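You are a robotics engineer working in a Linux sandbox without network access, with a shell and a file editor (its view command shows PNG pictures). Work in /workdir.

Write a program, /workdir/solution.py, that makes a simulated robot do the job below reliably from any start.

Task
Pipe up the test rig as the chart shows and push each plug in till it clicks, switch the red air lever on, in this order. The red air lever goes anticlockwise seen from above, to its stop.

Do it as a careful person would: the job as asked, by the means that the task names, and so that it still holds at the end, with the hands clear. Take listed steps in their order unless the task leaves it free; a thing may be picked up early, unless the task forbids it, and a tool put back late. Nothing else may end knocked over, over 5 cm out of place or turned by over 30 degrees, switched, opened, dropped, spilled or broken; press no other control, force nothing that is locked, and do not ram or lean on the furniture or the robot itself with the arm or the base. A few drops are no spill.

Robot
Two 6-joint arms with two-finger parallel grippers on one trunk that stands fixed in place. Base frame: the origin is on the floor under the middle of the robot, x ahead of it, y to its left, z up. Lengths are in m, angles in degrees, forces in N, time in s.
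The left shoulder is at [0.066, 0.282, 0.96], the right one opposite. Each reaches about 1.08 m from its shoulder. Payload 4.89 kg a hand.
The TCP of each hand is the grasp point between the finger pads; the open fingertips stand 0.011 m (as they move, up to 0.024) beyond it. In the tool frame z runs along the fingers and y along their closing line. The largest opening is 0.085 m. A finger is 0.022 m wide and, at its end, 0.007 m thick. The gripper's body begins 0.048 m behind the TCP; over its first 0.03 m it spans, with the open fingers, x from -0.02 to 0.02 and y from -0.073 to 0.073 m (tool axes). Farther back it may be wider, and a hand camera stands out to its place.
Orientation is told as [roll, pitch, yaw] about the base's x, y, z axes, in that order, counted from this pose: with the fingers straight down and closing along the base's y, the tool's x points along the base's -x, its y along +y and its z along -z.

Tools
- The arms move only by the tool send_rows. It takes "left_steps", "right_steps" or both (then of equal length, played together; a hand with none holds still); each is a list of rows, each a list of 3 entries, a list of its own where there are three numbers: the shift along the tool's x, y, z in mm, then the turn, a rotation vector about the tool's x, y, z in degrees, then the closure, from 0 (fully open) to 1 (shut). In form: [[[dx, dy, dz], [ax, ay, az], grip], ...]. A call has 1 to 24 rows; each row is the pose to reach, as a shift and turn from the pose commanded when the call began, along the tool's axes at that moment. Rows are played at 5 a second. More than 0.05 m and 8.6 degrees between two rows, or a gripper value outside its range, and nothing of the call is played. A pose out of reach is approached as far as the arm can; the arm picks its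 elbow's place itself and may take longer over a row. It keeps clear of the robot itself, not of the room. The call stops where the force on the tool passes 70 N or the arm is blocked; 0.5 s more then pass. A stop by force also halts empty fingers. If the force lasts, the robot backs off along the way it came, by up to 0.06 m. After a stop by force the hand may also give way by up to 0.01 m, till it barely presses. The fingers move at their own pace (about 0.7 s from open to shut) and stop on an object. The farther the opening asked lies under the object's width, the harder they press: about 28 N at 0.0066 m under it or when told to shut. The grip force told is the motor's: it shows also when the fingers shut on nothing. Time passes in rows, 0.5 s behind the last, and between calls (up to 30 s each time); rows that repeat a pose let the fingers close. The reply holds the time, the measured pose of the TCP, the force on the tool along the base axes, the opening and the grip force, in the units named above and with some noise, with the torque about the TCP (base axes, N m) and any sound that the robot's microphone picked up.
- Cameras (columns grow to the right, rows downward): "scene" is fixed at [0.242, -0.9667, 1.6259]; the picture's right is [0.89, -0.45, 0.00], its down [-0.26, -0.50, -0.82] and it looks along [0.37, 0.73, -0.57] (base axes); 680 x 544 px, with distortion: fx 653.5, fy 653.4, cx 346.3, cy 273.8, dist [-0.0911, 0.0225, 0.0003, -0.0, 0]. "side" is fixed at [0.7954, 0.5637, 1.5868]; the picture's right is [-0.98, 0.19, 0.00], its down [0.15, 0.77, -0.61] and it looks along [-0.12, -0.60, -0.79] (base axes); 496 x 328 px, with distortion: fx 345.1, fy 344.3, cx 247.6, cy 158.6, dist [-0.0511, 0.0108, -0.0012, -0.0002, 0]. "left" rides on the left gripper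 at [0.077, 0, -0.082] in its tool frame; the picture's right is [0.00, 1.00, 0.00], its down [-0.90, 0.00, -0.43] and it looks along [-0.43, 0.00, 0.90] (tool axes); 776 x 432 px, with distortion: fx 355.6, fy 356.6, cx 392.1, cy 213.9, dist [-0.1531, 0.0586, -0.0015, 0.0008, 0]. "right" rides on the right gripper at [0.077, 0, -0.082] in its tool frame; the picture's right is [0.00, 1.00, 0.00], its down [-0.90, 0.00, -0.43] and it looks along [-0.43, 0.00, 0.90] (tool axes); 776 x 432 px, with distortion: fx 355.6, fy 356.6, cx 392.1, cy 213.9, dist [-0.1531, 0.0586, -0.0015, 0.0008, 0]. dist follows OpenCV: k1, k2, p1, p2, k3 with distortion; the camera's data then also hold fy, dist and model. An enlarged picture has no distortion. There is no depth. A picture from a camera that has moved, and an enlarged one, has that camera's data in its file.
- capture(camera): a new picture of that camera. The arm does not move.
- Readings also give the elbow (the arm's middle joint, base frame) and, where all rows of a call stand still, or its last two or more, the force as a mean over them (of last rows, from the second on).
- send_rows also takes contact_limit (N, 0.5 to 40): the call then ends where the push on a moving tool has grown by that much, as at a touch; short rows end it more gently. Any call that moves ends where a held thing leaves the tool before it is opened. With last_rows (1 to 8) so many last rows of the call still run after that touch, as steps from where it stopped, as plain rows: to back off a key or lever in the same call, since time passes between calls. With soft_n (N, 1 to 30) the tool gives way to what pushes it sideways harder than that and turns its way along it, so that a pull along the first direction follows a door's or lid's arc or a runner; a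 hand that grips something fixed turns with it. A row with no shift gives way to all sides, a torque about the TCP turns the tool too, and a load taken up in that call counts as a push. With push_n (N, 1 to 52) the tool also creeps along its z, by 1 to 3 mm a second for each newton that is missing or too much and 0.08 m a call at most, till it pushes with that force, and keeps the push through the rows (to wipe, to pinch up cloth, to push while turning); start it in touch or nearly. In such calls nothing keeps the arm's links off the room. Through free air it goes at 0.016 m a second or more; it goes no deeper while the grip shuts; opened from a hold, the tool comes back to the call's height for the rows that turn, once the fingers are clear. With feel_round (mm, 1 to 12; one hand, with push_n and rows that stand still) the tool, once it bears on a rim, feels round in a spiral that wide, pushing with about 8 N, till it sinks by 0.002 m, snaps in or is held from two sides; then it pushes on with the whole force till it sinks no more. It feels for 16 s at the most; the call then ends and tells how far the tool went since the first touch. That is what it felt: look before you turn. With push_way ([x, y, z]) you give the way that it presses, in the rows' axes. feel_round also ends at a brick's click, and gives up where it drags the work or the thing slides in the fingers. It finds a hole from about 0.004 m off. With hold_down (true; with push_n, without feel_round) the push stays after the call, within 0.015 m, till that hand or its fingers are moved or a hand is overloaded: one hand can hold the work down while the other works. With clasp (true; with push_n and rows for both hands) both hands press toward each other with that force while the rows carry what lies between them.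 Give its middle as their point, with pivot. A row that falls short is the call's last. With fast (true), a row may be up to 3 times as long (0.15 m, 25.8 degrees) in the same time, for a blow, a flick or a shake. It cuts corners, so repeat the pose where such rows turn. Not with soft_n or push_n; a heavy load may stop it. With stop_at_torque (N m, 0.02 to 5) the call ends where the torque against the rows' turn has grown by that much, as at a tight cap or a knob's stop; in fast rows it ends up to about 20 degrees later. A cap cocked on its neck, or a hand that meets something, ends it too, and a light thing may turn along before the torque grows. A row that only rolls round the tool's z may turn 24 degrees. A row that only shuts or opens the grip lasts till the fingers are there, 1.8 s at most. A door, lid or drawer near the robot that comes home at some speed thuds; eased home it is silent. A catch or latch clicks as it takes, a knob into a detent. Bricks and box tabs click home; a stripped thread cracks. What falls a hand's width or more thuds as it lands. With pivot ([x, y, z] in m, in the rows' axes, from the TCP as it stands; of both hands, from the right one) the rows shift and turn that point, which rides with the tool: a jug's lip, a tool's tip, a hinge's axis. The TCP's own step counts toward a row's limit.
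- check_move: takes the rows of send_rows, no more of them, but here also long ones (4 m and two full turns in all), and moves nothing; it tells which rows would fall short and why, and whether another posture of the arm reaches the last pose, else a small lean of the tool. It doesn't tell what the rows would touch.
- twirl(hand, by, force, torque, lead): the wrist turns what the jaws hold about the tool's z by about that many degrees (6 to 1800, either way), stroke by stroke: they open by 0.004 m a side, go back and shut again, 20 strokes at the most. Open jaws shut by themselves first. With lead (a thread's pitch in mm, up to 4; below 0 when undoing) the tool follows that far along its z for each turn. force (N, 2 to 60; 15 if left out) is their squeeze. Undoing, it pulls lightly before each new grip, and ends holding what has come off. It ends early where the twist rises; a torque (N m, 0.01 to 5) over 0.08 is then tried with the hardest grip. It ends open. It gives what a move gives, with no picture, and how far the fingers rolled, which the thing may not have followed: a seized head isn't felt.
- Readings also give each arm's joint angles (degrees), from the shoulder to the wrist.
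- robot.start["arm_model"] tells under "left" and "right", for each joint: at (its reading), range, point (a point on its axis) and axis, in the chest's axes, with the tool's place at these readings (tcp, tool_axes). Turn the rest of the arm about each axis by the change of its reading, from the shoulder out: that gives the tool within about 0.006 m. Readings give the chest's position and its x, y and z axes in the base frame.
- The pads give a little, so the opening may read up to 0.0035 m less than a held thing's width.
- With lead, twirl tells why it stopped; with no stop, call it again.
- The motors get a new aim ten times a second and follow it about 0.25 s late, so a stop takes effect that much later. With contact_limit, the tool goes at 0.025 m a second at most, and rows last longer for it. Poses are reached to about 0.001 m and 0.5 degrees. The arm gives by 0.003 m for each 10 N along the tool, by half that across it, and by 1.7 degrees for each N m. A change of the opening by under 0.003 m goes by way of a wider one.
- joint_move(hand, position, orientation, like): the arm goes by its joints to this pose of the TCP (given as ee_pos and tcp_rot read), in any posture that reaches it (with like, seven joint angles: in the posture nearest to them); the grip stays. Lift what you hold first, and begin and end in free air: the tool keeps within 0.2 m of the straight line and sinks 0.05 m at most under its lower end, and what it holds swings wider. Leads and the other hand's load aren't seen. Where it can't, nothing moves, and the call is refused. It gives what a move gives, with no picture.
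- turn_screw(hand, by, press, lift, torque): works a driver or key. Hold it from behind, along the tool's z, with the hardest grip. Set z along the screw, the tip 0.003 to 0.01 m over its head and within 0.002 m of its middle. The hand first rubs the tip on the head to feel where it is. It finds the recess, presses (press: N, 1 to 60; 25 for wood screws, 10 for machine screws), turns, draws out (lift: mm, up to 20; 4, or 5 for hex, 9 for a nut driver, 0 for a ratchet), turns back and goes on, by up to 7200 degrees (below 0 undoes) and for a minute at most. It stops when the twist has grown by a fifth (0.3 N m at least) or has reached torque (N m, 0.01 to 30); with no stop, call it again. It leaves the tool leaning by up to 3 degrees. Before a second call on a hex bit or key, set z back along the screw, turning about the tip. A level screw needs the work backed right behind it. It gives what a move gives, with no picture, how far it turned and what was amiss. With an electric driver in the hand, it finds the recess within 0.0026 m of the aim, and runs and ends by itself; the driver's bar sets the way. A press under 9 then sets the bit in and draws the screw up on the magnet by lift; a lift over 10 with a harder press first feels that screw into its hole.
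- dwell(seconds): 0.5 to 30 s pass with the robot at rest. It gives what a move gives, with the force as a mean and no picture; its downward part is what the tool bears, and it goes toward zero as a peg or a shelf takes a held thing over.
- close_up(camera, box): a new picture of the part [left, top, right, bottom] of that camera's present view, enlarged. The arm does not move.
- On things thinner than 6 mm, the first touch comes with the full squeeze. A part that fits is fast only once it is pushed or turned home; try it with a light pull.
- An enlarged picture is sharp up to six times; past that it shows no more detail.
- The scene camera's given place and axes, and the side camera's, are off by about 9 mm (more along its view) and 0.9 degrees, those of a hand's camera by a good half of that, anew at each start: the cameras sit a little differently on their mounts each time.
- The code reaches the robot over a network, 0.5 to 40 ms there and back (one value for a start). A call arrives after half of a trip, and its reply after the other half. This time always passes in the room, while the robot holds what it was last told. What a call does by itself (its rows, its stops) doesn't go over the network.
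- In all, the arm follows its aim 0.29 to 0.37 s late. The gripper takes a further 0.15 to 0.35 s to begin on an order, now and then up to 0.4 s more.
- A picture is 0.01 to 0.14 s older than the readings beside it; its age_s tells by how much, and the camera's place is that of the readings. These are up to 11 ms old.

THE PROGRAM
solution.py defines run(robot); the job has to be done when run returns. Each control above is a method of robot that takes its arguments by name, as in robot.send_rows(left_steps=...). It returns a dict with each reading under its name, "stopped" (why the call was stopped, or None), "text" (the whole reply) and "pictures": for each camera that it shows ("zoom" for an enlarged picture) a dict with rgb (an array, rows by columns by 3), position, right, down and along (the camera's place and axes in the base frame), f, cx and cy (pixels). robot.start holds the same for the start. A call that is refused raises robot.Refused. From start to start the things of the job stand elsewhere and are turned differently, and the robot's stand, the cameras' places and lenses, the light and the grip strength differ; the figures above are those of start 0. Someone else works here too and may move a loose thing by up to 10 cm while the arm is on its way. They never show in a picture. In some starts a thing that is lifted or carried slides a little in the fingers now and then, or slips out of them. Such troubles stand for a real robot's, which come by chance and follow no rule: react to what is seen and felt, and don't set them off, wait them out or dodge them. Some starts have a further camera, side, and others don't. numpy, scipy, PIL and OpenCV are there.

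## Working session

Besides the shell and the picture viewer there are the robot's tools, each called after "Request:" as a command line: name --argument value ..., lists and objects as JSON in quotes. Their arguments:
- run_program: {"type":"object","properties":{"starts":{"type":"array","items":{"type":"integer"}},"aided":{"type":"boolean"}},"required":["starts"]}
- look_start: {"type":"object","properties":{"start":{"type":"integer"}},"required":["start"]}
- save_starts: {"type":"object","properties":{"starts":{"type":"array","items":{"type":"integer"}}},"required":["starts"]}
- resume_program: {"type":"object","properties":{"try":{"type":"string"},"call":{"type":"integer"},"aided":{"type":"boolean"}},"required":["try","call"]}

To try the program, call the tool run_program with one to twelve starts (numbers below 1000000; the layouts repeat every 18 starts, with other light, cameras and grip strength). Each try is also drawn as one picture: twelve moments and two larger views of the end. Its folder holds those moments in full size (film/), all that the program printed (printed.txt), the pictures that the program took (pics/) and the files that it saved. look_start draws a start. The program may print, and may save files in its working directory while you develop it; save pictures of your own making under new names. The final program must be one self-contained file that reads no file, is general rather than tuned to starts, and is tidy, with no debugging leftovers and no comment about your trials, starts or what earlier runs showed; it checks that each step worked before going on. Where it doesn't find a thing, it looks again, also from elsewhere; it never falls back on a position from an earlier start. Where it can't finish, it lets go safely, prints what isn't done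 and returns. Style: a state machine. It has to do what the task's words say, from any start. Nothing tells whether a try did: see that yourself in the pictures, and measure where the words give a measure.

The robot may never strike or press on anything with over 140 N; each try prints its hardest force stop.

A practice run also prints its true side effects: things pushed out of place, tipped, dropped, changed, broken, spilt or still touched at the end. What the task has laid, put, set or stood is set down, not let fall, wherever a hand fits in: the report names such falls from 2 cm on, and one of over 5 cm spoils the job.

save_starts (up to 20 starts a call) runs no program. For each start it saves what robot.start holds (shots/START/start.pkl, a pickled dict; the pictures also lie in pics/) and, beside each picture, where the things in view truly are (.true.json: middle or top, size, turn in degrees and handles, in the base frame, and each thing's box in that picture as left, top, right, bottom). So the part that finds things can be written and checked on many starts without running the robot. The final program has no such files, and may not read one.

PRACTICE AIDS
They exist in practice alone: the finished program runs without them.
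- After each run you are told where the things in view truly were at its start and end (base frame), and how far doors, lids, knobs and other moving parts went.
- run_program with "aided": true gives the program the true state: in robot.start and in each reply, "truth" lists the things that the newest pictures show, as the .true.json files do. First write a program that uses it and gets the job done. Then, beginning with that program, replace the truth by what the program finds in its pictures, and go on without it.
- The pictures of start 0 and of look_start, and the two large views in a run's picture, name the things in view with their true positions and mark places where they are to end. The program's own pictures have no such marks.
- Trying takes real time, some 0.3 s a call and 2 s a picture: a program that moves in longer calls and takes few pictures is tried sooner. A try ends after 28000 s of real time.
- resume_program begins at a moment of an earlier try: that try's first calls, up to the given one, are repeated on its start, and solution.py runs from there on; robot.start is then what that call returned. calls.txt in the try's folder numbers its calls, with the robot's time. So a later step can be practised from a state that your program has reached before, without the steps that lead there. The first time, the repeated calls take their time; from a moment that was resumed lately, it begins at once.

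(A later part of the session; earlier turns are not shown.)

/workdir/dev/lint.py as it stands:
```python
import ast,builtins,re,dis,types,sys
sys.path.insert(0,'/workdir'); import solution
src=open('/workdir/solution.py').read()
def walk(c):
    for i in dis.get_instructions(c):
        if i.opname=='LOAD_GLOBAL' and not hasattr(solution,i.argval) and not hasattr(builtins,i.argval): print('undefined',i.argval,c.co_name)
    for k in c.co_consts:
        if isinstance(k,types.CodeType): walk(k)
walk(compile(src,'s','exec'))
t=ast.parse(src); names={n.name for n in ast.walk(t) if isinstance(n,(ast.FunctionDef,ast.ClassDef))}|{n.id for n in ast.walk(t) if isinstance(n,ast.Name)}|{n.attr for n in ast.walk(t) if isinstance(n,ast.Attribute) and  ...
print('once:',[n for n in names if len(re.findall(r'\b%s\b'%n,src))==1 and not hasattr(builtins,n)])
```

```bash
cd /workdir; dev/build.sh final; python dev/lint.py; cp solution.py dev/final_b.txt; cp -r src dev/src_b; cat src/10_head.py src/20_view.py src/30_rig.py
```

```text
1575 solution.py
once: ['let_go', 'carry', 'reseat', 'switch_on', 'withdraw', 'haul', 'read_chart', 'verify', 'inspect', 'insert', 'survey']
"""Pipes up the pneumatic test rig as its chart shows, then turns the air lever to its stop.

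The job is a state machine (see Job). Lengths are in metres and angles in degrees; places are in
the base frame unless a name says otherwise.
"""
import dataclasses
import enum
import functools
import itertools
from collections import Counter, defaultdict, namedtuple

import cv2
import numpy as np
from scipy import ndimage, optimize, special
from scipy.spatial.transform import Rotation

HANDS = ("left", "right")
SIDES = {"left": 1, "right": -1}
COLOURS = ("red", "yellow", "green", "blue", "black")
# The shares of red, green and blue in each hue, where the bench counts as grey.
HUES = {"red": (0.57, 0.21, 0.22), "yellow": (0.46, 0.385, 0.155),
        "green": (0.22, 0.47, 0.31), "blue": (0.18, 0.28, 0.54)}
UP = np.array([0.0, 0.0, 1.0])

# The plugs, measured along their axis from the middle of the barrel.
BARREL_RADIUS, BARREL_HALF = 0.0064, 0.014
TIP_RADIUS, TIP_END = 0.0028, 0.026
BOOT_RADIUS, BOOT_END = 0.0039, -0.022
HOSE_RADIUS, HOSE_LENGTH = 0.002, 0.345
CLICK_FORCE = 18.0  # in newtons; ample for a plug's latch

# The rig.
PORT_HEIGHT = 0.040  # of the ports over the bench
RING_RADIUS = 0.0065  # of the brass ring round a port
RIG_HEIGHT = 0.125
BLOCK_MARGIN = 0.032  # how far a block reaches beyond its outer ports
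HANDLE_LENGTH, HANDLE_OVERHANG = 0.062, 0.008  # of the lever's handle, on either side of its pivot
LEVER_FOOT_RADIUS = 0.026
LEVER_TRAVEL = 90.0

# The hands, in the tool frame.
OPENING = 0.085
FINGER_END, FINGER_HALF_WIDTH, FINGER_THICKNESS = 0.0244, 0.011, 0.007
CAMERA_PLACE = np.array([0.077, 0.0, -0.082])
CAMERA_AXIS = np.array([-0.432, 0.0, 0.902])
GIVE = 0.0003  # of an arm, for each newton that it pushes a plug with

# How a plug is taken and carried.
LEAN = 20.0  # of the fingers toward the plug's tip, which keeps the wrist off the rig
AHEAD, BELOW = 0.010, 0.0212  # the middle of a level plug, from the TCP
PLUG_OPENING, HOSE_OPENING, LEVER_OPENING = 0.021, 0.014, 0.026
CARRY_LIFT = 0.014  # over the ports
SAFE_HEIGHT = 0.17  # of a TCP that travels over the bench
# Where both hands look for loose plugs: depth, side and height by the rig, and lean.
OVERVIEWS = ((-0.17, 0.2, 0.31, 0), (-0.04, 0.17, 0.24, -15), (-0.26, 0.17, 0.3, -10), (-0.1, 0.36, 0.25, -5))

FAILED_FITS = (ValueError, IndexError, cv2.error)  # what a fit raises on pictures that show too little

Pose = namedtuple("Pose", "place axes")


class Setback(Exception):
    """A step did not work; the job may try it again."""


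# ---------------------------------------------------------------- geometry

def unit(vectors):
    vectors = np.asarray(vectors, float)
    return vectors / np.linalg.norm(vectors, axis=-1, keepdims=True)


def distance(a, b):
    return np.linalg.norm(np.subtract(a, b), axis=-1)


def count_near(place, others, reach):
    return sum(distance(place, other) < reach for other in others)


def direction(heading, rise=0.0):
    heading, rise = np.radians([heading, rise])
    return np.array([np.cos(heading) * np.cos(rise), np.sin(heading) * np.cos(rise), np.sin(rise)])


def heading_of(vector):
    return float(np.degrees(np.arctan2(vector[1], vector[0])))


def wrapped(angle):
    return (angle + 180.0) % 360.0 - 180.0


def tool_axes(roll, pitch, yaw):
    turn = Rotation.from_euler("xyz", [roll, pitch, yaw], degrees=True)
    return turn.as_matrix() @ np.diag([-1.0, 1.0, -1.0])


def leaning(lean, heading):
    """Axes of a tool whose fingers point down and, by the lean, toward the heading."""
    return tool_axes(0.0, -lean, heading)


def shifted(pose, shift):
    return Pose(pose.place + shift, pose.axes)


def withdrawn(pose, length):
    return shifted(pose, -length * pose.axes[:, 2])


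def spin(angle):
    """The matrix of an anticlockwise turn, seen from above."""
    return Rotation.from_rotvec(angle * UP, degrees=True).as_matrix()


def looking_at(target, range_, lean, heading):
    """The tool pose that has the target in the middle of the hand's picture."""
    axes = leaning(lean, heading)
    return Pose(target - axes @ (CAMERA_PLACE + range_ * CAMERA_AXIS), axes)


def plane_grid(middle, across, down, half_width, half_height, step):
    """Points on a plane, laid out like the pixels of a picture."""
    columns = np.arange(-round(half_width / step), round(half_width / step) + 1) * step
    rows = np.arange(-round(half_height / step), round(half_height / step) + 1) * step
    return middle + columns[None, :, None] * across + rows[:, None, None] * down


def nearest_to_rays(origins, rays):
    """The point nearest to all rays, and its largest distance from one of them."""
    across = np.eye(3) - rays[:, :, None] * rays[:, None, :]
    point = np.linalg.lstsq(across.sum(0), np.einsum("nij,nj->i", across, origins), rcond=None)[0]
    return point, np.linalg.norm(np.cross(point - origins, rays), axis=1).max()


def ramp(values, low, high):
    return np.clip((values - low) / (high - low), 0.0, 1.0)


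# ---------------------------------------------------------------- pictures

class View:
    """A picture of a hand camera, with the geometry that links its pixels to the room."""

    def __init__(self, picture, hand, tool, opening, mount, white):
        self.rgb = (picture["rgb"] / white).astype(np.float32)
        self.hand, self.tool, self.opening = hand, tool, opening
        self.lens = np.array([[picture["f"], 0.0, picture["cx"]],
                              [0.0, picture.get("fy", picture["f"]), picture["cy"]],
                              [0.0, 0.0, 1.0]])
        self.distortion = np.array(picture.get("dist", np.zeros(5)), float)
        told_axes = np.array([picture["right"], picture["down"], picture["along"]]).T
        self.told = Pose(np.array(picture["position"]), Rotation.from_matrix(told_axes).as_matrix())
        self.remount(mount)
        self.clear = np.ones(self.rgb.shape[:2], np.float32)  # 0 where a known thing is in the way
        self.dark = np.zeros_like(self.clear)  # 1 where the background may be as dark as a black plug
        self.leave_out(tool.place + corners @ tool.axes.T for corners in finger_hulls(opening))

    def remount(self, mount):
        """Corrects the camera's told pose by a shift and a turn in its own axes."""
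        self.place = self.told.place + self.told.axes @ mount[:3]
        self.axes = self.told.axes @ Rotation.from_rotvec(mount[3:]).as_matrix()

    def pixels(self, points):
        local = (np.asarray(points) - self.place) @ self.axes
        depth = np.maximum(local[..., 2], 1e-3)
        x, y = np.clip(local[..., 0] / depth, -3, 3), np.clip(local[..., 1] / depth, -3, 3)
        k1, k2, p1, p2, k3 = self.distortion
        r2 = x * x + y * y
        gain = 1 + r2 * (k1 + r2 * (k2 + r2 * k3))
        column = x * gain + 2 * p1 * x * y + p2 * (r2 + 2 * x * x)
        row = y * gain + 2 * p2 * x * y + p1 * (r2 + 2 * y * y)
        return np.stack([column, row], -1) * self.lens.diagonal()[:2] + self.lens[:2, 2]

    def rays(self, pixels):
        flat = cv2.undistortPointsIter(np.array(pixels, float).reshape(-1, 1, 2), self.lens,
                                       self.distortion, None, None, (3, 30, 1e-9))[:, 0]
        return unit(np.c_[flat, np.ones(len(flat))] @ self.axes.T)

    def sample(self, image, points, outside=0.0):
        """The values of an image of this view where the points appear."""
        shape, count = np.shape(points)[:-1], np.size(points) // 3
        pixels = self.pixels(points).astype(np.float32).reshape(-1, 2)
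        table = np.pad(pixels, ((0, 256 - count % 256), (0, 0))).reshape(-1, 256, 2)
        values = cv2.remap(image, table, None, cv2.INTER_LINEAR, borderValue=(outside,) * 3)
        return values.reshape(-1, *image.shape[2:])[:count].reshape(shape + image.shape[2:])

    def outline(self, corners):
        return cv2.convexHull(self.pixels(corners).round().astype(np.int32))

    def leave_out(self, bodies):
        """Marks the parts of the picture that convex bodies, given by their corners, cover."""
        for corners in bodies:
            cv2.fillConvexPoly(self.clear, self.outline(corners), 0.0)
        return self

    def with_dark(self, corners):
        """Marks the part of the picture in which a dark convex body is the background."""
        cv2.fillConvexPoly(self.dark, self.outline(corners), 1.0)
        return self

    def masks(self):
        """For each colour, how surely each pixel has it, from 0 to 1."""
        tint = (self.rgb + 2) / (self.rgb + 2).sum(2, keepdims=True) - 1 / 3
        strength = np.linalg.norm(tint, axis=2) + 1e-6
        masks = {}
        for colour, hue in HUES.items():
            hue = np.float32(hue) - 1 / 3
            part = tint @ hue / np.linalg.norm(hue)
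            masks[colour] = ramp(part / np.linalg.norm(hue), 0.25, 0.65) * ramp(part / strength, 0.86, 0.93)
        light = self.rgb.max(2)
        usual = np.percentile(light[self.clear > 0], 70)
        lit = self.clear * (light > 0.5 * usual) * (strength < 0.05) + np.float32(0.01)
        window = (round(self.lens[0, 0] / 8),) * 2
        background = cv2.blur(lit * np.where(lit > 0.5, light, usual), window) / cv2.blur(lit, window)
        coolness = 3 * (tint[..., 2] - tint[..., 0])  # a shadow keeps the bench's warm tint, a black thing does not
        masks["black"] = ramp(self.rgb[..., 0] / background - coolness, 0.62, 0.36) * ramp(strength, 0.11, 0.07)
        return {colour: mask * self.clear for colour, mask in masks.items()}


def finger_hulls(opening):
    """The corners of convex bodies that enclose the fingers and their links, in the tool frame."""
    half, end = opening / 2, FINGER_END - 0.0134 * (opening / OPENING) ** 3
    pad = [(half + y, end - z) for y, z in ((0, 0), (0.008, 0), (0.014, 0.008), (0.024, 0.04), (0, 0.04))]
    link = [(half, end - 0.04), (half + 0.024, end - 0.034), (0.075, -0.06), (0.01, -0.06)]
    return [np.array([(x, side * y, z) for y, z in profile for x in (-half_width, half_width)])
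            for profile, half_width in ((pad, FINGER_HALF_WIDTH), (link, 0.02)) for side in (1, -1)]


# ---------------------------------------------------------------- the ports

def ring_scores(view, grid, step):
    """How much the picture looks like a port's brass ring round each point of an upright grid."""
    reach = round(1.6 * RING_RADIUS / step)
    offsets = np.arange(-reach, reach + 1) * step
    radii = np.hypot(offsets[None], offsets[:, None])
    ring = np.exp(-((radii - RING_RADIUS) / 0.0018) ** 2).astype(np.float32)
    brass = view.sample(view.rgb[..., 0] - view.rgb[..., 2], grid)
    likeness = cv2.matchTemplate(brass, ring, cv2.TM_CCOEFF_NORMED)
    contrast = cv2.matchTemplate(brass, ring, cv2.TM_CCOEFF) / (ring.var() * ring.size)
    return np.pad(likeness * (contrast > 12), reach)


def spot_rings(view):
    """The rings in a picture, each as a point whose range is guessed from its size."""
    step, found = 0.001, []
    for ahead in 0.15 * 1.15 ** np.arange(7):
        grid = plane_grid(view.place + ahead * np.array([1.0, 0.0, -1.1]), direction(90), UP,
                          2.0 * ahead, 0.9 * ahead, step)
        scores = ring_scores(view, grid, step)
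        peaks = (scores > 0.6) & (scores == ndimage.maximum_filter(scores, 15))
        found += zip(scores[peaks], grid[peaks])
    rings = []
    for _, point in sorted(found, key=lambda pair: -pair[0]):
        if all(distance(unit(point - view.place), unit(ring - view.place)) > 0.03 for ring in rings):
            rings.append(point)
    return rings


def pin_ring(view, guess, along, reach):
    """The exact pixel of a ring that lies within reach of a guessed place, or None."""
    step, half = 0.0004, 1.6 * RING_RADIUS + reach
    grid = plane_grid(guess, along, UP, half, half, step)
    scores = ring_scores(view, grid, step)
    row, column = np.unravel_index(scores.argmax(), scores.shape)
    near = scores[row - 1:row + 2, column - 1:column + 2]
    if scores.max() < 0.7 or near.min() <= 0:
        return None
    sideways, upward = ((a - c) / (2 * (a - 2 * b + c)) for a, b, c in (near[1], near[:, 1]))
    return view.pixels(grid[row, column] + step * (sideways * along + upward * UP))


def rings_in_pair(first, second):
    """The places of the rings that two pictures from different heights both show."""
    places, origins = [], np.array([first.place, second.place])
    for guesses in itertools.product(spot_rings(first), spot_rings(second)):
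        point, miss = nearest_to_rays(origins, unit(guesses - origins))
        ratios = distance(point, origins) / distance(guesses, origins)
        if miss < 0.002 and np.abs(ratios - 1).max() < 0.25:
            places.append(point)
    return places


def longest_row(points, tolerance):
    """The largest part of the points that lies on one level line, from right to left."""
    best = np.empty((0, 3))
    points = np.reshape(points, (-1, 3))
    for a, b in itertools.combinations(points, 2):
        if distance(a, b) > 0.05:
            on_line = np.linalg.norm(np.cross(points - a, unit((b - a) * [1, 1, 0])), axis=1) < tolerance
            best = max(best, points[on_line], key=len)
    return best[np.argsort(best[:, 1])]


def merged(points, tolerance):
    """The points, with those that lie close together replaced by their mean."""
    groups = []
    for point in points:
        group = next((g for g in groups if distance(g[0], point) < tolerance), None)
        if group is None:
            groups.append([point])
        else:
            group.append(point)
    return np.array([np.mean(group, 0) for group in groups])


def adjust(views, ports, mounts, reach):
    """Fits the ports' places and the cameras' mounts to the rings in the pictures.

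    Returns the ports that at least three pictures show, the mounts and the misfit in pixels.
    """
    if len(ports) < 3:
        raise Setback("too few ports are in sight")
    along = unit((ports[-1] - ports[0]) * [1, 1, 0])
    sightings = []
    for view in views:
        view.remount(mounts[view.hand])
        pins = {i: pin_ring(view, port, along, reach) for i, port in enumerate(ports)}
        seen = [i for i, pin in pins.items() if pin is not None]
        sightings.append((view, seen, np.reshape([pins[i] for i in seen], (-1, 2))))

    def unpack(values):
        return dict(zip(HANDS, values[:12].reshape(2, 6))), values[12:].reshape(-1, 3)

    def errors(values):
        new_mounts, new_ports = unpack(values)
        parts = []
        for view, seen, pins in sightings:
            view.remount(new_mounts[view.hand])
            parts.append((view.pixels(new_ports[seen]) - pins).ravel())
        parts.append((new_ports[:, 2] - new_ports[:, 2].mean()) / 0.0005)
        parts.append(values[:12] / np.tile([0.03] * 3 + [0.05] * 3, 2))
        return np.concatenate(parts)

    start = np.concatenate([mounts[hand] for hand in HANDS] + [ports.ravel()])
    fit = optimize.least_squares(errors, start, loss="soft_l1", f_scale=0.3, x_scale=0.001)
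    misfit = np.abs(errors(fit.x)).mean()
    mounts, ports = unpack(fit.x)
    times_seen = Counter(i for _, seen, _ in sightings for i in seen)
    return ports[[times_seen[i] >= 3 for i in range(len(ports))]], mounts, misfit


class Rig:
    """The row of ports, and the frame that it gives to the bench."""

    def __init__(self, ports):
        self.ports = ports
        self.middle = (ports[0] + ports[-1]) / 2
        line = np.linalg.svd((ports - ports.mean(0)) * [1, 1, 0])[2][0]
        self.along = line * np.sign(line[1])
        self.inward = np.cross(self.along, UP)
        self.heading = heading_of(self.inward)
        self.bench = ports[:, 2].mean() - PORT_HEIGHT
        self.origin = np.array([*self.middle[:2], self.bench])
        self.half_length = distance(ports[0], ports[-1]) / 2

    def point(self, depth, side, height):
        """The place so far behind the ports' faces, left of their middle and over the bench."""
        return self.origin + depth * self.inward + side * self.along + height * UP

    def local(self, points):
        """Depth, side and height of the points."""
        return np.moveaxis((points - self.origin) @ np.array([self.inward, self.along, UP]).T, -1, 0)


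def calibrate(views, rows):
    """The rig and the cameras' mounts, from each hand's pictures and its rough row of ports."""
    mounts, ports = {hand: np.zeros(6) for hand in HANDS}, []
    for hand, row in rows.items():
        for reach in (0.014, 0.004):
            row, fit, _ = adjust(views[hand], row, mounts, reach)
            mounts[hand] = fit[hand]
        ports += list(row)
    ports = longest_row(merged(ports, 0.01), 0.005)
    ports, mounts, misfit = adjust(views["left"] + views["right"], ports, mounts, 0.004)
    if len(ports) != 2 * len(COLOURS) or misfit > 0.5:
        raise Setback("the pictures do not agree on two ports for each hose")
    return Rig(ports), mounts


def bench_white(views, rig):
    """The tint that the bench has in these pictures."""
    grid = plane_grid(rig.point(-0.08, 0, 0), rig.along, rig.inward, rig.half_length, 0.05, 0.005)
    colours = np.vstack([view.sample(view.rgb, grid)[view.sample(view.clear, grid) > 0.99] for view in views])
    return np.median((colours + 1) / (colours + 1).mean(1, keepdims=True), axis=0)
```

```bash
cd /workdir; cat src/40_plugs.py src/45_room.py src/50_chart.py src/55_lever.py
```

```text
# ---------------------------------------------------------------- the plugs

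class Plug(namedtuple("Plug", "colour middle axis")):
    """A plug: the middle of its barrel, and the axis that points to its tip."""

    @property
    def heading(self):
        return heading_of(self.axis)

    @property
    def rise(self):
        return float(np.degrees(np.arcsin(self.axis[2])))

    def point(self, along):
        return self.middle + np.multiply.outer(along, self.axis)

    def sections(self):
        """Colour, rear and front end, and rear and front radius of each part, from the hose to the tip."""
        return ((self.colour, BOOT_END - 0.008, BOOT_END, HOSE_RADIUS, HOSE_RADIUS),
                ("black", BOOT_END, -BARREL_HALF, 0.75 * BOOT_RADIUS, BOOT_RADIUS),
                (self.colour, -BARREL_HALF, BARREL_HALF, BARREL_RADIUS, BARREL_RADIUS),
                ("yellow", BARREL_HALF, TIP_END, TIP_RADIUS, TIP_RADIUS))

    def silhouettes(self, origin, rays, blur):
        """How much each ray from the origin sees of each section, from 0 to 1."""
        cosine = rays @ self.axis
        sine = np.sqrt(np.maximum(1 - cosine ** 2, 1e-6))
        offset = origin - self.middle
        beside = rays @ np.cross(self.axis, offset) / sine
        along = (offset @ self.axis - cosine * (rays @ offset)) / sine
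        shares = []
        for _, rear, front, *radii in self.sections():
            radius = np.interp(along / sine, (rear, front), radii)
            cap = np.abs(cosine) * np.sqrt(np.maximum(radius ** 2 - beside ** 2, 0) + 1e-7)
            beyond = np.abs(along - sine * (rear + front) / 2) - sine * (front - rear) / 2 - cap
            shares.append(special.expit(-np.maximum(np.abs(beside) - radius, beyond) / blur))
        free = np.ones(len(rays))
        for share in shares if offset @ self.axis < 0 else shares[::-1]:
            share *= free
            free -= share
        return shares


class Hold(namedtuple("Hold", "middle rise")):
    """How a plug sits in the fingers: its middle from the TCP and its tilt, at the usual lean and heading 0."""

    @classmethod
    def of(cls, plug, tool):
        level = tool.axes @ leaning(LEAN, 0).T
        return cls((plug.middle - tool.place) @ level * [1, 0, 1], np.degrees(np.arcsin(plug.axis @ level[:, 2])))

    def plug(self, colour, tool):
        level = tool.axes @ leaning(LEAN, 0).T
        return Plug(colour, tool.place + level @ self.middle, level @ direction(0, self.rise))


class Patch:
    """The part of a picture round a plug, as rays with their colours."""

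    def __init__(self, view, plug, margin):
        self.origin = view.place
        sight = unit(plug.middle - view.place)
        across = unit(np.cross(sight, plug.axis))
        along = np.cross(across, sight)
        half_length = TIP_END * (along @ plug.axis) + BARREL_RADIUS * abs(sight @ plug.axis)
        self.pixel = max(distance(plug.middle, view.place) / view.lens[0, 0], margin / 12)
        grid = plane_grid(plug.middle, across, along, BARREL_RADIUS + margin, half_length + margin, self.pixel)
        masks = {colour: view.sample(mask, grid).ravel() for colour, mask in view.masks.items()}
        shown = {plug.colour, "black", "yellow"}
        others = np.max([masks[colour] for colour in COLOURS if colour not in shown], axis=0)
        self.weights = view.sample(view.clear, grid).ravel() * (1 - others / 2)  # other things may cover it
        self.masks = {colour: masks[colour] for colour in shown}
        self.trust_in_black = 1 - view.sample(view.dark, grid).ravel()
        if plug.colour != "black":
            self.trust_in_black /= 2  # shadows look black too
        self.rays = unit(grid - view.place).reshape(-1, 3)

    def errors(self, plug):
        errors = {colour: mask.copy() for colour, mask in self.masks.items()}
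        for section, share in zip(plug.sections(), plug.silhouettes(self.origin, self.rays, self.pixel / 2)):
            errors[section[0]] -= share
        errors["black"] *= self.trust_in_black
        return np.concatenate([error * self.weights for error in errors.values()]) * self.pixel * 1000

    def tally(self, plug):
        """For the boot, barrel, tip and surroundings: the area in sight, and that with the part's colour."""
        hose, *parts = plug.silhouettes(self.origin, self.rays, self.pixel / 4)
        parts.append(1 - hose - sum(parts))
        colours = ("black", plug.colour, "yellow", plug.colour)
        return self.pixel ** 2 * np.array([(part @ self.weights, part @ (self.weights * self.masks[colour]))
                                           for part, colour in zip(parts, colours)]).T


def likeness(plug, views):
    """How much the pictures look like this plug, from 0 to 1."""
    in_sight, coloured = sum(Patch(view, plug, 0.004).tally(plug) for view in views)
    boot, barrel, tip, round_it = coloured / (in_sight + np.array([5e-6, 3e-5, 5e-6, 1e-5]))
    ends = {"black": tip, "yellow": boot}.get(plug.colour, max(boot, tip))
    return (barrel - round_it) * (0.4 + 0.6 * ramp(ends, 0.1, 0.5))


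def shows_barrel(plug, views):
    """Whether the pictures have the plug's colour over most of its barrel."""
    in_sight, coloured = sum(Patch(view, plug, 0.004).tally(plug) for view in views)
    return coloured[1] > 0.5 * in_sight[1]


def fitted(guess, views, slack=(0.01, 0.01, 0.005, 10, 20)):
    """The plug near the guess whose outline fits the pictures best.

    The slack tells how far off the guess may be: ahead, sideways, upward, in rise and in heading.
    """
    left = unit(np.cross(UP, guess.axis))
    frame = np.array([guess.axis, left, np.cross(guess.axis, left)]).T

    def moved(change):
        change = (change - 1) * slack
        turn = Rotation.from_rotvec(frame[:, 1:] @ change[3:], degrees=True)
        return Plug(guess.colour, guess.middle + frame @ change[:3], turn.apply(guess.axis))

    def errors(change):
        plug = moved(change)
        return np.concatenate([patch.errors(plug) for patch in patches] + [2 * (change - 1)])

    change = np.ones(5)
    for margin in (0.012, 0.005):
        patches = [Patch(view, moved(change), margin) for view in views]
        change = optimize.least_squares(errors, change, ftol=1e-3, max_nfev=20).x
    return moved(change)


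def agreement(views, colour, points):
    """How surely the points have the colour, in the mean over the pictures that show them."""
    seen = sum(view.sample(view.clear, points) for view in views)
    return sum(view.sample(view.masks[colour], points) for view in views) / (seen + 0.1)


def thick_spots(colour, views, grid):
    """The places at or over a level grid where something of the colour is thicker than a hose."""
    step = distance(grid[0, 0], grid[0, 1])
    disc = cv2.getStructuringElement(cv2.MORPH_ELLIPSE, (2 * round(0.0045 / step) + 1,) * 2).astype(np.float32)
    lifts = np.array([0.0, 0.009, 0.018, 0.028])
    scores = np.array([cv2.filter2D(agreement(views, colour, grid + lift * UP), -1, disc / disc.sum())
                       - 2 * lift for lift in lifts])
    scores = ndimage.gaussian_filter(scores, (0, 0.003 / step, 0.003 / step))
    apart = round(0.016 / step)
    peaks = (scores > 0.45) & (scores == ndimage.maximum_filter(scores, (7, apart, apart)))
    layers, rows, columns = np.nonzero(peaks)
    return (grid[rows, columns] + lifts[layers, None] * UP)[np.argsort(-scores[peaks])]


def rough_plug(colour, views, spot):
    """The level plug round a thick spot whose parts best have their colours."""
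    axes = np.array([direction(heading) for heading in range(0, 360, 10)])
    middles = spot + np.linspace(-0.009, 0.009, 7)[:, None, None] * axes

    def have(part_colour, *alongs):
        points = middles[..., None, :] + np.array(alongs)[:, None] * axes[:, None]
        return agreement(views, part_colour, points.reshape(-1, len(alongs), 3)).mean(1)

    scores = 2 * have(colour, -0.011, -0.005, 0.005, 0.011) + have("black", -0.019) + have("yellow", 0.02, 0.023)
    shift, turn = np.unravel_index(scores.argmax(), middles.shape[:2])
    return Plug(colour, middles[shift, turn], axes[turn])


def find_plugs(colour, views, grid, has_room, least_likeness):
    """The plugs of a colour on or over a level grid, where there is room for one; low and sure ones first."""
    found = []
    for spot in list(filter(has_room, thick_spots(colour, views, grid)))[:8]:
        plug = rough_plug(colour, views, spot)
        if likeness(plug, views) > 0.15:
            plug = fitted(plug, views)
            found.append((likeness(plug, views), plug))
    plugs = []
    for score, plug in sorted(found, key=lambda pair: 8 * pair[1].middle[2] - pair[0]):
        is_new = all(distance(plug.middle, other.middle) > 0.011 for other in plugs)
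        if score > least_likeness and is_new and has_room(plug.middle):
            plugs.append(plug)
    return plugs


def plug_at_seat(seat, views):
    """The plug that sits in a port, home or not, or None if the port is empty."""
    views = sorted(views, key=lambda view: distance(view.place, seat.middle))[:2]
    plug = fitted(seat, views, slack=(0.005, 0.0005, 0.0005, 1, 1))
    gap = (seat.middle - plug.middle) @ seat.axis
    if not shows_barrel(plug, views) or distance(plug.middle, seat.point(-gap)) > 0.005:
        return None
    return Plug(seat.colour, seat.point(-max(gap, 0.0)), seat.axis)


# ---------------------------------------------------------------- the room round a plug

def trace_hose(plug, views, rig, length):
    """Points along the hose from the plug backward, for that length or as far as the pictures show it."""
    step, floor = 0.005, rig.bench + HOSE_RADIUS
    points, heading, unseen = [plug.point(BOOT_END)], plug.heading + 180, 0
    choices = np.array(list(itertools.product(np.arange(-40, 41, 5), np.arange(-36, 37, 12))))
    while len(points) * step < length and unseen < 4:
        ways = np.array([direction(heading + turn, rise) for turn, rise in choices])
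        ahead = points[-1] + step * np.array([1, 2, 3])[:, None] * ways[:, None]
        ahead[..., 2] = np.maximum(ahead[..., 2], floor)
        seen = agreement(views, plug.colour, ahead)
        best = np.argmax(seen @ [0.4, 0.35, 0.25] - np.abs(choices) @ [0.003, 0.001] - 10 * ahead[:, 0, 2])
        unseen = 0 if seen[best, 0] > 0.5 else unseen + 1
        heading += choices[best, 0]
        points.append(ahead[best, 0])
    return np.array(points[:len(points) - unseen])


def obstacles_round(plug, hose, views, rig):
    """For each colour, the points near a plug, other than itself and its traced hose, that no picture shows empty."""
    step = 0.002
    level = plane_grid(plug.point(-0.03), rig.along, rig.inward, 0.11, 0.11, step).reshape(-1, 3)
    level = level[rig.local(level)[0] < -0.004] * [1, 1, 0]
    points = np.vstack([level + (rig.bench + height) * UP for height in np.arange(step, 0.065, step)])
    for view in views:
        filled = cv2.dilate(np.max([*view.masks.values(), 1 - view.clear], axis=0), np.ones((3, 3)))
        points = points[view.sample(filled, points, outside=1.0) > 0.4]
    own = [(point, BARREL_RADIUS + 0.001) for point in plug.point(np.linspace(-0.012, 0.012, 13))]
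    own += [(point, BOOT_RADIUS) for point in (*plug.point(np.linspace(BOOT_END, TIP_END - 0.002, 24)), *hose)]
    votes = np.zeros((len(COLOURS), len(points)))
    for view in views:
        sights = unit(points - view.place)
        on_own = np.any([np.linalg.norm(np.cross(sights, point - view.place), axis=1) < radius
                         for point, radius in own], axis=0)
        for row, colour in zip(votes, COLOURS):
            may_be_own = on_own & (colour in (plug.colour, "black", "yellow"))
            row += (view.sample(view.masks[colour], points) > 0.7) & ~may_be_own
    return {colour: points[(votes.max(0) >= 2) & (votes.argmax(0) == row)] for row, colour in enumerate(COLOURS)}


def crowding(pose, opening, obstacles, margin=0.001):
    """How many of the points lie between the fingers, or in their way to the pose."""
    x, y, z = ((obstacles - pose.place) @ pose.axes).T
    half_width = opening / 2 + FINGER_THICKNESS + 0.2 * (FINGER_END - z)
    return np.count_nonzero((np.abs(x) < FINGER_HALF_WIDTH + margin) & (np.abs(y) < half_width) & (z < FINGER_END))


# ---------------------------------------------------------------- the chart

Word = namedtuple("Word", "ink aspect")


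def bar_ends(mask):
    """The left and right ends of the thin, nearly level bars in a mask, the longest first."""
    strokes = [cv2.line(np.zeros((25, 61), np.uint8), (0, 12 - drop), (60, 12 + drop), 1, 2)
               for drop in range(-9, 10, 3)]
    solid = np.max([cv2.morphologyEx(np.uint8(mask > 0.5), cv2.MORPH_OPEN, stroke) for stroke in strokes], axis=0)
    labels, count = ndimage.label(solid)
    columns, found = np.arange(mask.shape[1]), []
    for label in range(1, count + 1):
        y, x = np.nonzero(labels == label)
        rows = np.polyval(np.polyfit(x, y, 1), columns)
        runs, _ = ndimage.label(ndimage.map_coordinates(mask, [rows, columns], order=1) > 0.5)
        ends = np.flatnonzero(runs == runs[round(x.mean())])[[0, -1]]
        if np.std(y - rows[x]) < np.ptp(x) / 40:
            found.append(np.c_[ends, rows[ends]])
    return sorted(found, key=lambda ends: ends[0, 0] - ends[1, 0])


def chart_rows(view, rig):
    """Finds the chart by its five coloured bars.

    Returns their colours from the top down, and a function that gives the points of a field of the
    chart, counted in bar lengths from the bars' left ends and in rows from the first bar.
    """
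    step = 0.0006
    grid = plane_grid(rig.point(0.18, 0, 0.13), -rig.along, -direction(rig.heading, 70), 0.4, 0.16, step)
    bars = {colour: bar_ends(view.sample(view.masks[colour], grid)) for colour in COLOURS}
    if not all(bars.values()):
        raise Setback("the chart's bars are not all in sight")
    usual = np.median([bars[colour][0][:, 0] for colour in HUES], axis=0)
    bars = {colour: min(found, key=lambda ends: np.abs(ends[:, 0] - usual).sum()) for colour, found in bars.items()}
    colours = sorted(COLOURS, key=lambda colour: bars[colour][:, 1].mean())
    corners = np.array([(end, row) for row in range(len(colours)) for end in (0, 1)], np.float32)
    warp, fits = cv2.findHomography(corners, np.vstack([bars[colour] for colour in colours]), cv2.RANSAC, 3.0)
    if warp is None or fits.sum() < len(corners) - 2:
        raise Setback("the chart's bars do not line up")

    def field(left, right, top, bottom):
        box = np.array([[left, top], [right, top], [left, bottom], [right, bottom]])
        a, b, c, d = cv2.perspectiveTransform(box[None], warp)[0]
        x = np.linspace(0, 1, round(2 * distance(a, b)))[None, :, None]
        y = np.linspace(0, 1, round(2 * distance(a, c)))[:, None, None]
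        pixels = (a + x * (b - a)) * (1 - y) + (c + x * (d - c)) * y
        return grid[0, 0] + pixels @ np.array([grid[0, 1] - grid[0, 0], grid[1, 0] - grid[0, 0]])

    return colours, field


def last_word(view, points, light):
    """The last word that is written, in light or in dark letters, on an upright field of points."""
    grey = view.sample(view.rgb.mean(2), points) * (1 if light else -1)
    ground, letter = np.percentile(grey, [25, 96])
    ink = ramp(grey, ground, letter + 1e-3)
    labels, _ = ndimage.label(ink > 0.55)
    rim = np.concatenate([labels[0], labels[-1], labels[:, 0], labels[:, -1]])
    letters = [label for label, (rows, _) in enumerate(ndimage.find_objects(labels), 1)
               if label not in rim and rows.stop - rows.start > len(ink) / 6]
    if not letters:
        return None
    y, x = np.nonzero(np.isin(labels, letters))
    slope = min(np.linspace(-0.08, 0.08, 33), key=lambda slope: np.ptp(y - slope * x)) * (len(letters) > 1)
    columns = np.unique(x)
    spaces = np.flatnonzero(np.diff(columns) > 0.5 * np.ptp(y - slope * x))
    columns = np.arange(columns[spaces[-1] + 1] if len(spaces) else columns[0], columns[-1] + 1)
    level = (y - slope * x)[x >= columns[0]]
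    rows = np.arange(level.min(), level.max() + 0.5)[:, None] + slope * columns
    word = ndimage.map_coordinates(ink, np.broadcast_arrays(rows, columns), order=1)
    small = ndimage.gaussian_filter(cv2.resize(word, (72, 20), interpolation=cv2.INTER_AREA), 1.3)
    return Word(unit((small - small.mean()).ravel()), word.shape[1] / word.shape[0])


def word_likeness(first, second):
    if first is None or second is None:
        return 0.0
    return first.ink @ second.ink - 0.5 * abs(np.log(first.aspect / second.aspect))


def links_of_chart(chart_view, label_views, rig):
    """For each colour, the numbers of the two ports whose labels its row of the chart names."""
    colours, field = chart_rows(chart_view, rig)
    names = []
    for row in range(len(colours)):
        names.append(last_word(chart_view, field(-0.25, 0.0, row - 0.68, row + 0.32), light=True))
        names.append(last_word(chart_view, field(1.02, 2.04, row - 0.56, row + 0.26), light=False))
    likenesses = np.zeros((len(names), len(rig.ports)))
    for number, port in enumerate(rig.ports):
        half_width = min(0.025, np.sort(distance(rig.ports, port))[1] / 2)
        points = plane_grid(port + 0.021 * UP, -rig.along, -UP, half_width, 0.01, 0.0002)
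        for view, light in itertools.product(label_views, (True, False)):
            label = last_word(view, points, light)
            likenesses[:, number] = np.maximum(likenesses[:, number], [word_likeness(name, label) for name in names])
    rows, ports = optimize.linear_sum_assignment(likenesses, maximize=True)
    if np.sort(likenesses[rows, ports])[1] < 0.75:
        raise Setback("the chart's names do not match the ports' labels")
    return {colour: sorted(pair) for colour, pair in zip(colours, ports.reshape(-1, 2).tolist())}


# ---------------------------------------------------------------- the air lever

Lever = namedtuple("Lever", "pivot heading")


def find_lever(views, rig, known=None):
    """The red handle that the pictures agree on, or None.

    It lies at a known lever's height and turns about its pivot; else the pivot is the end with brass under it.
    """
    level = plane_grid(rig.origin, rig.along, rig.inward, rig.half_length + 0.25, 0.12, 0.0015)
    heights = np.arange(0.024, 0.096, 0.002) if known is None else [known.pivot[2] - rig.bench]
    slices = []
    for height in heights:
        grid = level + height * UP
        seen = sum(view.sample(view.clear, grid) for view in views)
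        red = (seen > 1.9) & (sum(view.sample(view.masks["red"], grid) for view in views) > 0.72 * seen)
        labels, count = ndimage.label(ndimage.binary_opening(red, np.ones((6, 6))))
        slices.append(max([[], *(grid[labels == label] for label in range(1, count + 1))], key=len))
    sizes = np.array([len(points) for points in slices])
    large = np.flatnonzero(sizes > max(100, 0.7 * sizes.max()))
    if not len(large):
        return None
    best = slices[large[len(large) // 2]]
    axis = np.linalg.svd(best - best.mean(0), full_matrices=False)[2][0]
    ends = best.mean(0) + np.outer(np.percentile((best - best.mean(0)) @ axis, [1, 99]), axis)
    hubs = ends + np.outer([HANDLE_OVERHANG, -HANDLE_OVERHANG], axis)
    if known is None:
        signs = agreement(views, "yellow", hubs[:, None] - np.outer([0.015, 0.02, 0.025, 0.03], UP)).mean(1)
    else:
        signs = ramp(distance(hubs, known.pivot), 0.025, 0.0)
    pivot, far_end = hubs[signs.argmax()], ends[1 - signs.argmax()]
    if signs.max() < 0.3 or distance(pivot, far_end) < 0.6 * HANDLE_LENGTH:
        return None
    return Lever(pivot, heading_of(far_end - pivot))
```

```bash
cd /workdir; cat src/58_plan.py src/60_hands.py
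```

```text
# ---------------------------------------------------------------- planning

Pinch = namedtuple("Pinch", "pose opening drawback")  # a way to take hold of a plug or a hose to shift it


class Bench:
    """What stands on the bench: the rig, its lever and the plugs that sit in its ports."""

    def __init__(self, rig, lever):
        self.rig, self.lever = rig, lever
        self.seated = {}  # the colour of the plug in each filled port
        sides = np.arange(-rig.half_length - BLOCK_MARGIN, rig.half_length + BLOCK_MARGIN + 0.004, 0.005)
        self.blocks = np.array([rig.point(*place) for place in
                                itertools.product((0.0, 0.02, 0.04, 0.07), sides, np.linspace(0, RIG_HEIGHT, 20))])
        rim = np.array([direction(heading) for heading in range(0, 360, 20)])
        foot = np.array([*lever.pivot[:2], rig.bench])
        body = [foot + 0.014 * rim + height * UP for height in np.linspace(0, lever.pivot[2] - rig.bench, 8)]
        handle = [lever.pivot + along * direction(lever.heading) + 0.014 * rim
                  for along in np.linspace(0, HANDLE_LENGTH - HANDLE_OVERHANG, 8)]
        self.lever_parts = [foot + LEVER_FOOT_RADIUS * rim + 0.003 * UP, np.vstack(body), np.vstack(handle)]
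        self.fixtures = np.vstack([self.blocks, *self.lever_parts])

    def seat(self, port, colour):
        """A plug as it sits in a port."""
        return Plug(colour, self.rig.ports[port] - BARREL_HALF * self.rig.inward, self.rig.inward)

    def lying_at(self, place):
        """The place over or under this one at the height of a lying plug's axis."""
        return np.array([*place[:2], self.rig.bench + BARREL_RADIUS])

    def grid(self, middle, half_width, half_depth, step):
        return plane_grid(self.lying_at(middle), self.rig.along, self.rig.inward, half_width, half_depth, step)

    def has_room(self, place):
        """Whether the middle of a loose plug can be there."""
        depth, side, height = self.rig.local(place)
        in_block = depth > -0.004 and np.abs(self.rig.local(self.rig.ports)[1] - side).min() < BLOCK_MARGIN
        in_lever = distance(place[:2], self.lever.pivot[:2]) < LEVER_FOOT_RADIUS
        in_port = any(distance(place, self.seat(*pair).middle) < 0.018 for pair in self.seated.items())
        return -0.003 < height < 0.05 and not (in_block or in_lever or in_port)

    def hand_fits(self, pose, opening):
        """Whether a hand can come down to this pose without meeting anything rigid."""
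        plugs = [self.seat(*pair).point(np.linspace(BOOT_END, BARREL_HALF, 6)) + side * self.rig.along
                 for pair in self.seated.items() for side in (-BARREL_RADIUS, 0, BARREL_RADIUS)]
        x, y, z = ((np.vstack([self.fixtures, *plugs]) - pose.place) @ pose.axes).T
        half_x = np.interp(z, [-0.085, -0.07, -0.02, -0.012], [0.042, 0.024, 0.024, 0.015])
        fingers = opening / 2 + np.array([0.026, 0.016, 0.011])
        half_y = np.interp(z, [-0.06, -0.016, 0.016, FINGER_END], [0.075, *fingers])
        in_gripper = (np.abs(x) < half_x) & (np.abs(y) < half_y) & (z < FINGER_END)
        in_camera = (np.abs(x - 0.06) < 0.05) & (np.abs(y) < 0.035) & (z < -0.05)
        return not np.any(in_gripper | in_camera)

    def over_bench(self, pose, gap):
        """The pose, raised if need be till the fingertips have that gap to the bench."""
        lowest = pose.place[2] + FINGER_END * pose.axes[2, 2] - FINGER_HALF_WIDTH * abs(pose.axes[2, 0])
        return shifted(pose, max(0.0, self.rig.bench + gap - lowest) * UP)

    def grasp_pose(self, plug, ahead=AHEAD):
        """The pose in which a hand holds the plug ready for its port."""
        rise = np.clip(plug.rise, -12, 12) * (abs(plug.rise) > 3)
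        middle = plug.point(-ahead) + BELOW * direction(plug.heading, rise + 90)
        return self.over_bench(Pose(middle, leaning(LEAN + rise, plug.heading)), 0.001)

    def pinch_pose(self, place, heading, lean=0.0):
        """The pose in which a hand holds something that runs along the heading."""
        axes = leaning(lean, self.rig.heading + (heading - self.rig.heading + 90) % 180 - 90)
        return self.over_bench(Pose(place - (FINGER_END - 0.005) * axes[:, 2], axes), 0.0)

    def can_grasp(self, plug, pose, most_turn=105):
        """Whether a hand can take the plug, draw it back a little and turn it to face the rig."""
        return (abs(wrapped(plug.heading - self.rig.heading)) < most_turn
                and all(self.hand_fits(shifted(pose, -back * plug.axis), PLUG_OPENING) for back in (0.0, 0.02)))

    def plan_grasp(self, plug, obstacles, shifts):
        """The pose to take the plug in, or None if it lies badly. The more shifts it has had, the less is asked."""
        poses = [self.grasp_pose(plug, AHEAD + shift) for shift in (0.0, -0.002, 0.003)]
        counts = [crowding(pose, PLUG_OPENING, obstacles) if self.can_grasp(plug, pose, 155 if shifts else 105)
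                  else np.inf for pose in poses]
        best = np.argmin(np.add(counts, [0, 3, 5]))
        return poses[best] if counts[best] <= 20 + 30 * shifts and abs(plug.rise) < 20 else None

    def hose_in_the_way(self, plug, things):
        """The colour of the thing that most keeps the fingers off a plug which lies well otherwise, or None."""
        pose = self.grasp_pose(plug)
        counts = {colour: crowding(pose, PLUG_OPENING, points) for colour, points in things.items()}
        colour = max(counts, key=counts.get)
        return colour if colour != plug.colour and counts[colour] > 40 and self.can_grasp(plug, pose) else None

    def plug_pinches(self, plug):
        return [Pinch(self.pinch_pose(plug.point(along), plug.heading, lean), PLUG_OPENING, 6 + 700 * along + lean / 8)
                for along, lean in itertools.product((0.0, 0.01, 0.018), (0, 25))]

    def hose_pinches(self, hose):
        """The nearer to the first point of the hose, the better."""
        return [Pinch(self.pinch_pose(hose[i], heading_of(hose[i - 2] - hose[i + 2])), HOSE_OPENING, 8 + 1.5 * i)
                for i in range(3, len(hose) - 2)]

    def best_pinch(self, pinches, obstacles, failed_pinches):
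        def cost(pinch):
            pose, opening, drawback = pinch
            like_failed = sum(int(failed.opening == opening) + (distance(failed.pose.place, pose.place) < 0.018)
                              for failed in failed_pinches)
            return (crowding(pose, opening + 0.004, obstacles) + crowding(pose, opening, obstacles, margin=0.01) / 4
                    + drawback + 45 * like_failed)

        pinches = [pinch for pinch in pinches if self.hand_fits(pinch.pose, pinch.opening)]
        if not pinches:
            raise Setback("no hand fits in by the plug or its hose")
        return min(pinches, key=cost)

    def plan_shift(self, plug, pinch, obstacles, port, sideways):
        """The poses through which a hand takes the plug to a free place. By its hose it is only drawn backward."""
        by_hose = pinch.opening == HOSE_OPENING
        lifted = shifted(pinch.pose, (0.005 if by_hose else 0.014) * UP)
        backward = unit((lifted.place - plug.point(0.01) if by_hose else -plug.axis) * [1, 1, 0])
        backs = np.arange(0.0 if by_hose else -0.06, 0.11, 0.015)
        off_heading = wrapped(self.rig.heading - plug.heading)
        turns = {0.0, float(np.clip(off_heading, -45, 45)), float(np.clip(off_heading, -90, 90))}
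        plans = []
        for turn, back, aside in itertools.product(turns, backs, np.linspace(-0.06, 0.06, 9)):
            drawn = shifted(lifted, back * backward)
            end = Pose(drawn.place + aside * np.cross(UP, backward), spin(turn) @ lifted.axes)
            middle = end.place + spin(turn) @ (plug.middle - lifted.place)
            laid = Plug(plug.colour, self.lying_at(middle), direction(plug.heading + turn))
            grasp = self.grasp_pose(laid)
            depth = self.rig.local(middle)[0]
            cost = (crowding(grasp, PLUG_OPENING + 0.016, obstacles) / 4 + 100 * (abs(back) + 2 * abs(aside))
                    + 30 * ((back if by_hose else np.hypot(back, aside)) < 0.03)
                    + 30 * (sideways and abs(aside) < 0.04)
                    + 300 * max(0.0, depth + 0.07) + 1000 * max(0.0, -0.24 - depth)
                    + abs(turn) / 15 + max(0.0, abs(off_heading - turn) - 60) / 2
                    + 20 * distance(middle, self.rig.ports[port]) + 40 * (not self.can_grasp(laid, grasp)))
            if not by_hose:
                halfways = [Pose((drawn.place + pose.place) / 2, drawn.axes) for pose in (lifted, end)]
                cost += sum(crowding(pose, pinch.opening, obstacles) for pose in (*halfways, drawn, end)) / 12
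            plans.append((cost, drawn, end))
        for _, *poses in sorted(plans, key=lambda plan: plan[0]):
            if all(self.hand_fits(pose, PLUG_OPENING) for pose in poses):
                return [lifted, *poses]
        raise Setback("there is no room to shift the plug")

    def plan_haul(self, seat, pinch, port):
        """The poses through which a hand swings a hose round its seated plug, toward the rig and the other port."""
        boot, lifted = seat.point(BOOT_END), shifted(pinch.pose, 0.025 * UP)
        side = np.sign((self.rig.ports[port] - boot) @ self.rig.along)
        way = self.rig.heading + 180 - 60 * side
        place = boot + 0.65 * distance(boot[:2], lifted.place[:2]) * direction(way)
        turn = np.clip(wrapped(way - heading_of(lifted.place - boot)), -60, 60)
        end = Pose(np.array([*place[:2], lifted.place[2]]), spin(turn) @ lifted.axes)
        if not self.hand_fits(end, pinch.opening):
            raise Setback("there is no room to draw it in")
        return [lifted, end]

    def hindrance(self, ports, other_ports, other_plugs):
        """How much a hose between two ports would be in the way of another hose's plugs."""
        (right, left), others = self.rig.local(self.rig.ports[ports])[1], self.rig.local(self.rig.ports[other_ports])[1]
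        half_span = (left - right) / 2
        bulge = np.sqrt(max(2 * (HOSE_LENGTH / np.pi) ** 2 - half_span ** 2, 0.03 ** 2))
        angles = np.linspace(0, np.pi, 60)
        arc = np.c_[-0.03 - bulge * np.sin(angles), right + half_span * (1 + np.cos(angles))]
        cost = np.sum((right < others) & (others < left)) * ramp(bulge, 0.12, 0.07)
        for plug in other_plugs:
            depth, side, _ = self.rig.local(plug.middle)
            enclosed = np.hypot(min(depth + 0.03, 0) / bulge, (side - right) / half_span - 1) < 1
            cost += max(np.exp(-(distance(arc, (depth, side)).min() / 0.025) ** 2), 0.6 * enclosed)
        return cost


# ---------------------------------------------------------------- the hands

class Hands:
    """Moves the two hands, takes their pictures and keeps the newest readings."""

    MAX_ROWS, MAX_STEP, MAX_TURN = 24, 0.045, 7.4  # so that a call turns by less than 180 degrees

    def __init__(self, robot):
        self.robot = robot
        self.readings = robot.start
        self.closure = {hand: 0.0 for hand in HANDS}
        self.mounts = {hand: np.zeros(6) for hand in HANDS}
        self.whites = {hand: np.ones(3) for hand in HANDS}
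        self.heard = set()  # the sounds of plugs since they were last heeded

    def pose(self, hand):
        return Pose(np.array(self.readings[hand + "_ee_pos"]), tool_axes(*self.readings[hand + "_tcp_rot"]))

    def opening(self, hand):
        return self.readings[hand + "_gripper_width"]

    def force(self, hand):
        return np.array(self.readings.get(hand + "_mean force", self.readings[hand + "_contact_force"]))

    def view(self, hand):
        return self._view(hand, self.robot.capture(camera=hand)["pictures"][hand])

    def close_view(self, hand, points):
        """An enlarged picture of the part of the hand camera's view that holds the points."""
        picture = self.robot.start["pictures"][hand]
        first = Pose(np.array(self.robot.start[hand + "_ee_pos"]),
                     tool_axes(*self.robot.start[hand + "_tcp_rot"]))
        now = self.pose(hand)
        as_at_first = (np.asarray(points) - now.place) @ now.axes @ first.axes.T + first.place
        pixels = self._view(hand, picture).pixels(as_at_first)
        size = np.array(picture["rgb"].shape[1::-1])
        half = size / 2 * np.clip((np.ptp(pixels, axis=0) / size).max(), 1 / 6, 1)
        middle = np.clip((pixels.min(0) + pixels.max(0)) / 2, half, size - half)
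        box = np.round([*(middle - half), *(middle + half)]).astype(int).tolist()
        return self._view(hand, self.robot.close_up(camera=hand, box=box)["pictures"]["zoom"])

    def _view(self, hand, picture):
        return View(picture, hand, self.pose(hand), self.opening(hand), self.mounts[hand], self.whites[hand])

    def move(self, hand, *poses, **options):
        return self.move_together({hand: poses}, **options)

    def nudge(self, hand, shift, **options):
        return self.move(hand, shifted(self.pose(hand), shift), **options)

    def plan_opening(self, hand, opening):
        """Lets the fingers go to this opening during the hand's next move."""
        self.closure[hand] = 1.0 - opening / OPENING

    def set_opening(self, hand, opening):
        self.plan_opening(hand, opening)
        self.move(hand, self.pose(hand), rest=0)

    def feel_round(self, hand, way, force):
        """Presses the way given while the tool feels round for a hole."""
        pose = self.pose(hand)
        self._send(**{hand + "_steps": [self._row(hand, pose, pose)] * 2}, push_n=force,
                   push_way=(way @ pose.axes).tolist(), feel_round=4)

    def reaches(self, hand, *poses):
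        rows = [self._row(hand, self.pose(hand), pose) for pose in poses]
        try:
            return "fall short" not in self.robot.check_move(**{hand + "_steps": rows})["text"]
        except self.robot.Refused:
            return False

    def move_together(self, paths, step=MAX_STEP, rest=1, **limits):
        """Takes each hand through its poses. Returns whether it went without being stopped."""
        rows = {hand: self._split(self.pose(hand), poses, step) for hand, poses in paths.items()}
        count = max(map(len, rows.values())) + rest
        rows = {hand: poses + poses[-1:] * (count - len(poses)) for hand, poses in rows.items()}
        bases = {hand: self.pose(hand) for hand in paths}
        for first in range(0, count, self.MAX_ROWS):
            parts = {hand: poses[first:first + self.MAX_ROWS] for hand, poses in rows.items()}
            steps = {hand + "_steps": [self._row(hand, bases[hand], pose) for pose in poses]
                     for hand, poses in parts.items()}
            if not self._send(**steps, **limits):
                return False
            bases = {hand: poses[-1] for hand, poses in parts.items()}
        return True

    def _send(self, **arguments):
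        try:
            self.readings = self.robot.send_rows(**arguments)
        except self.robot.Refused as refusal:
            raise Setback(f"a move was refused: {refusal}") from refusal
        self.heard.update(sound for sound in ("snap", "pop") if sound in str(self.readings.get("heard")))
        return self.readings["stopped"] is None

    def _row(self, hand, base, pose):
        turn = Rotation.from_matrix(base.axes.T @ pose.axes).as_rotvec(degrees=True)
        return [(1000 * (pose.place - base.place) @ base.axes).tolist(), turn.tolist(), self.closure[hand]]

    def _split(self, last, poses, step):
        rows = []
        for pose in poses:
            turn = Rotation.from_matrix(last.axes.T @ pose.axes).as_rotvec(degrees=True)
            count = int(max(distance(last.place, pose.place) / step, np.linalg.norm(turn) / self.MAX_TURN)) + 1
            for share in np.arange(1, count + 1) / count:
                rows.append(Pose(last.place + share * (pose.place - last.place),
                                 last.axes @ Rotation.from_rotvec(share * turn, degrees=True).as_matrix()))
            last = pose
        return rows
```

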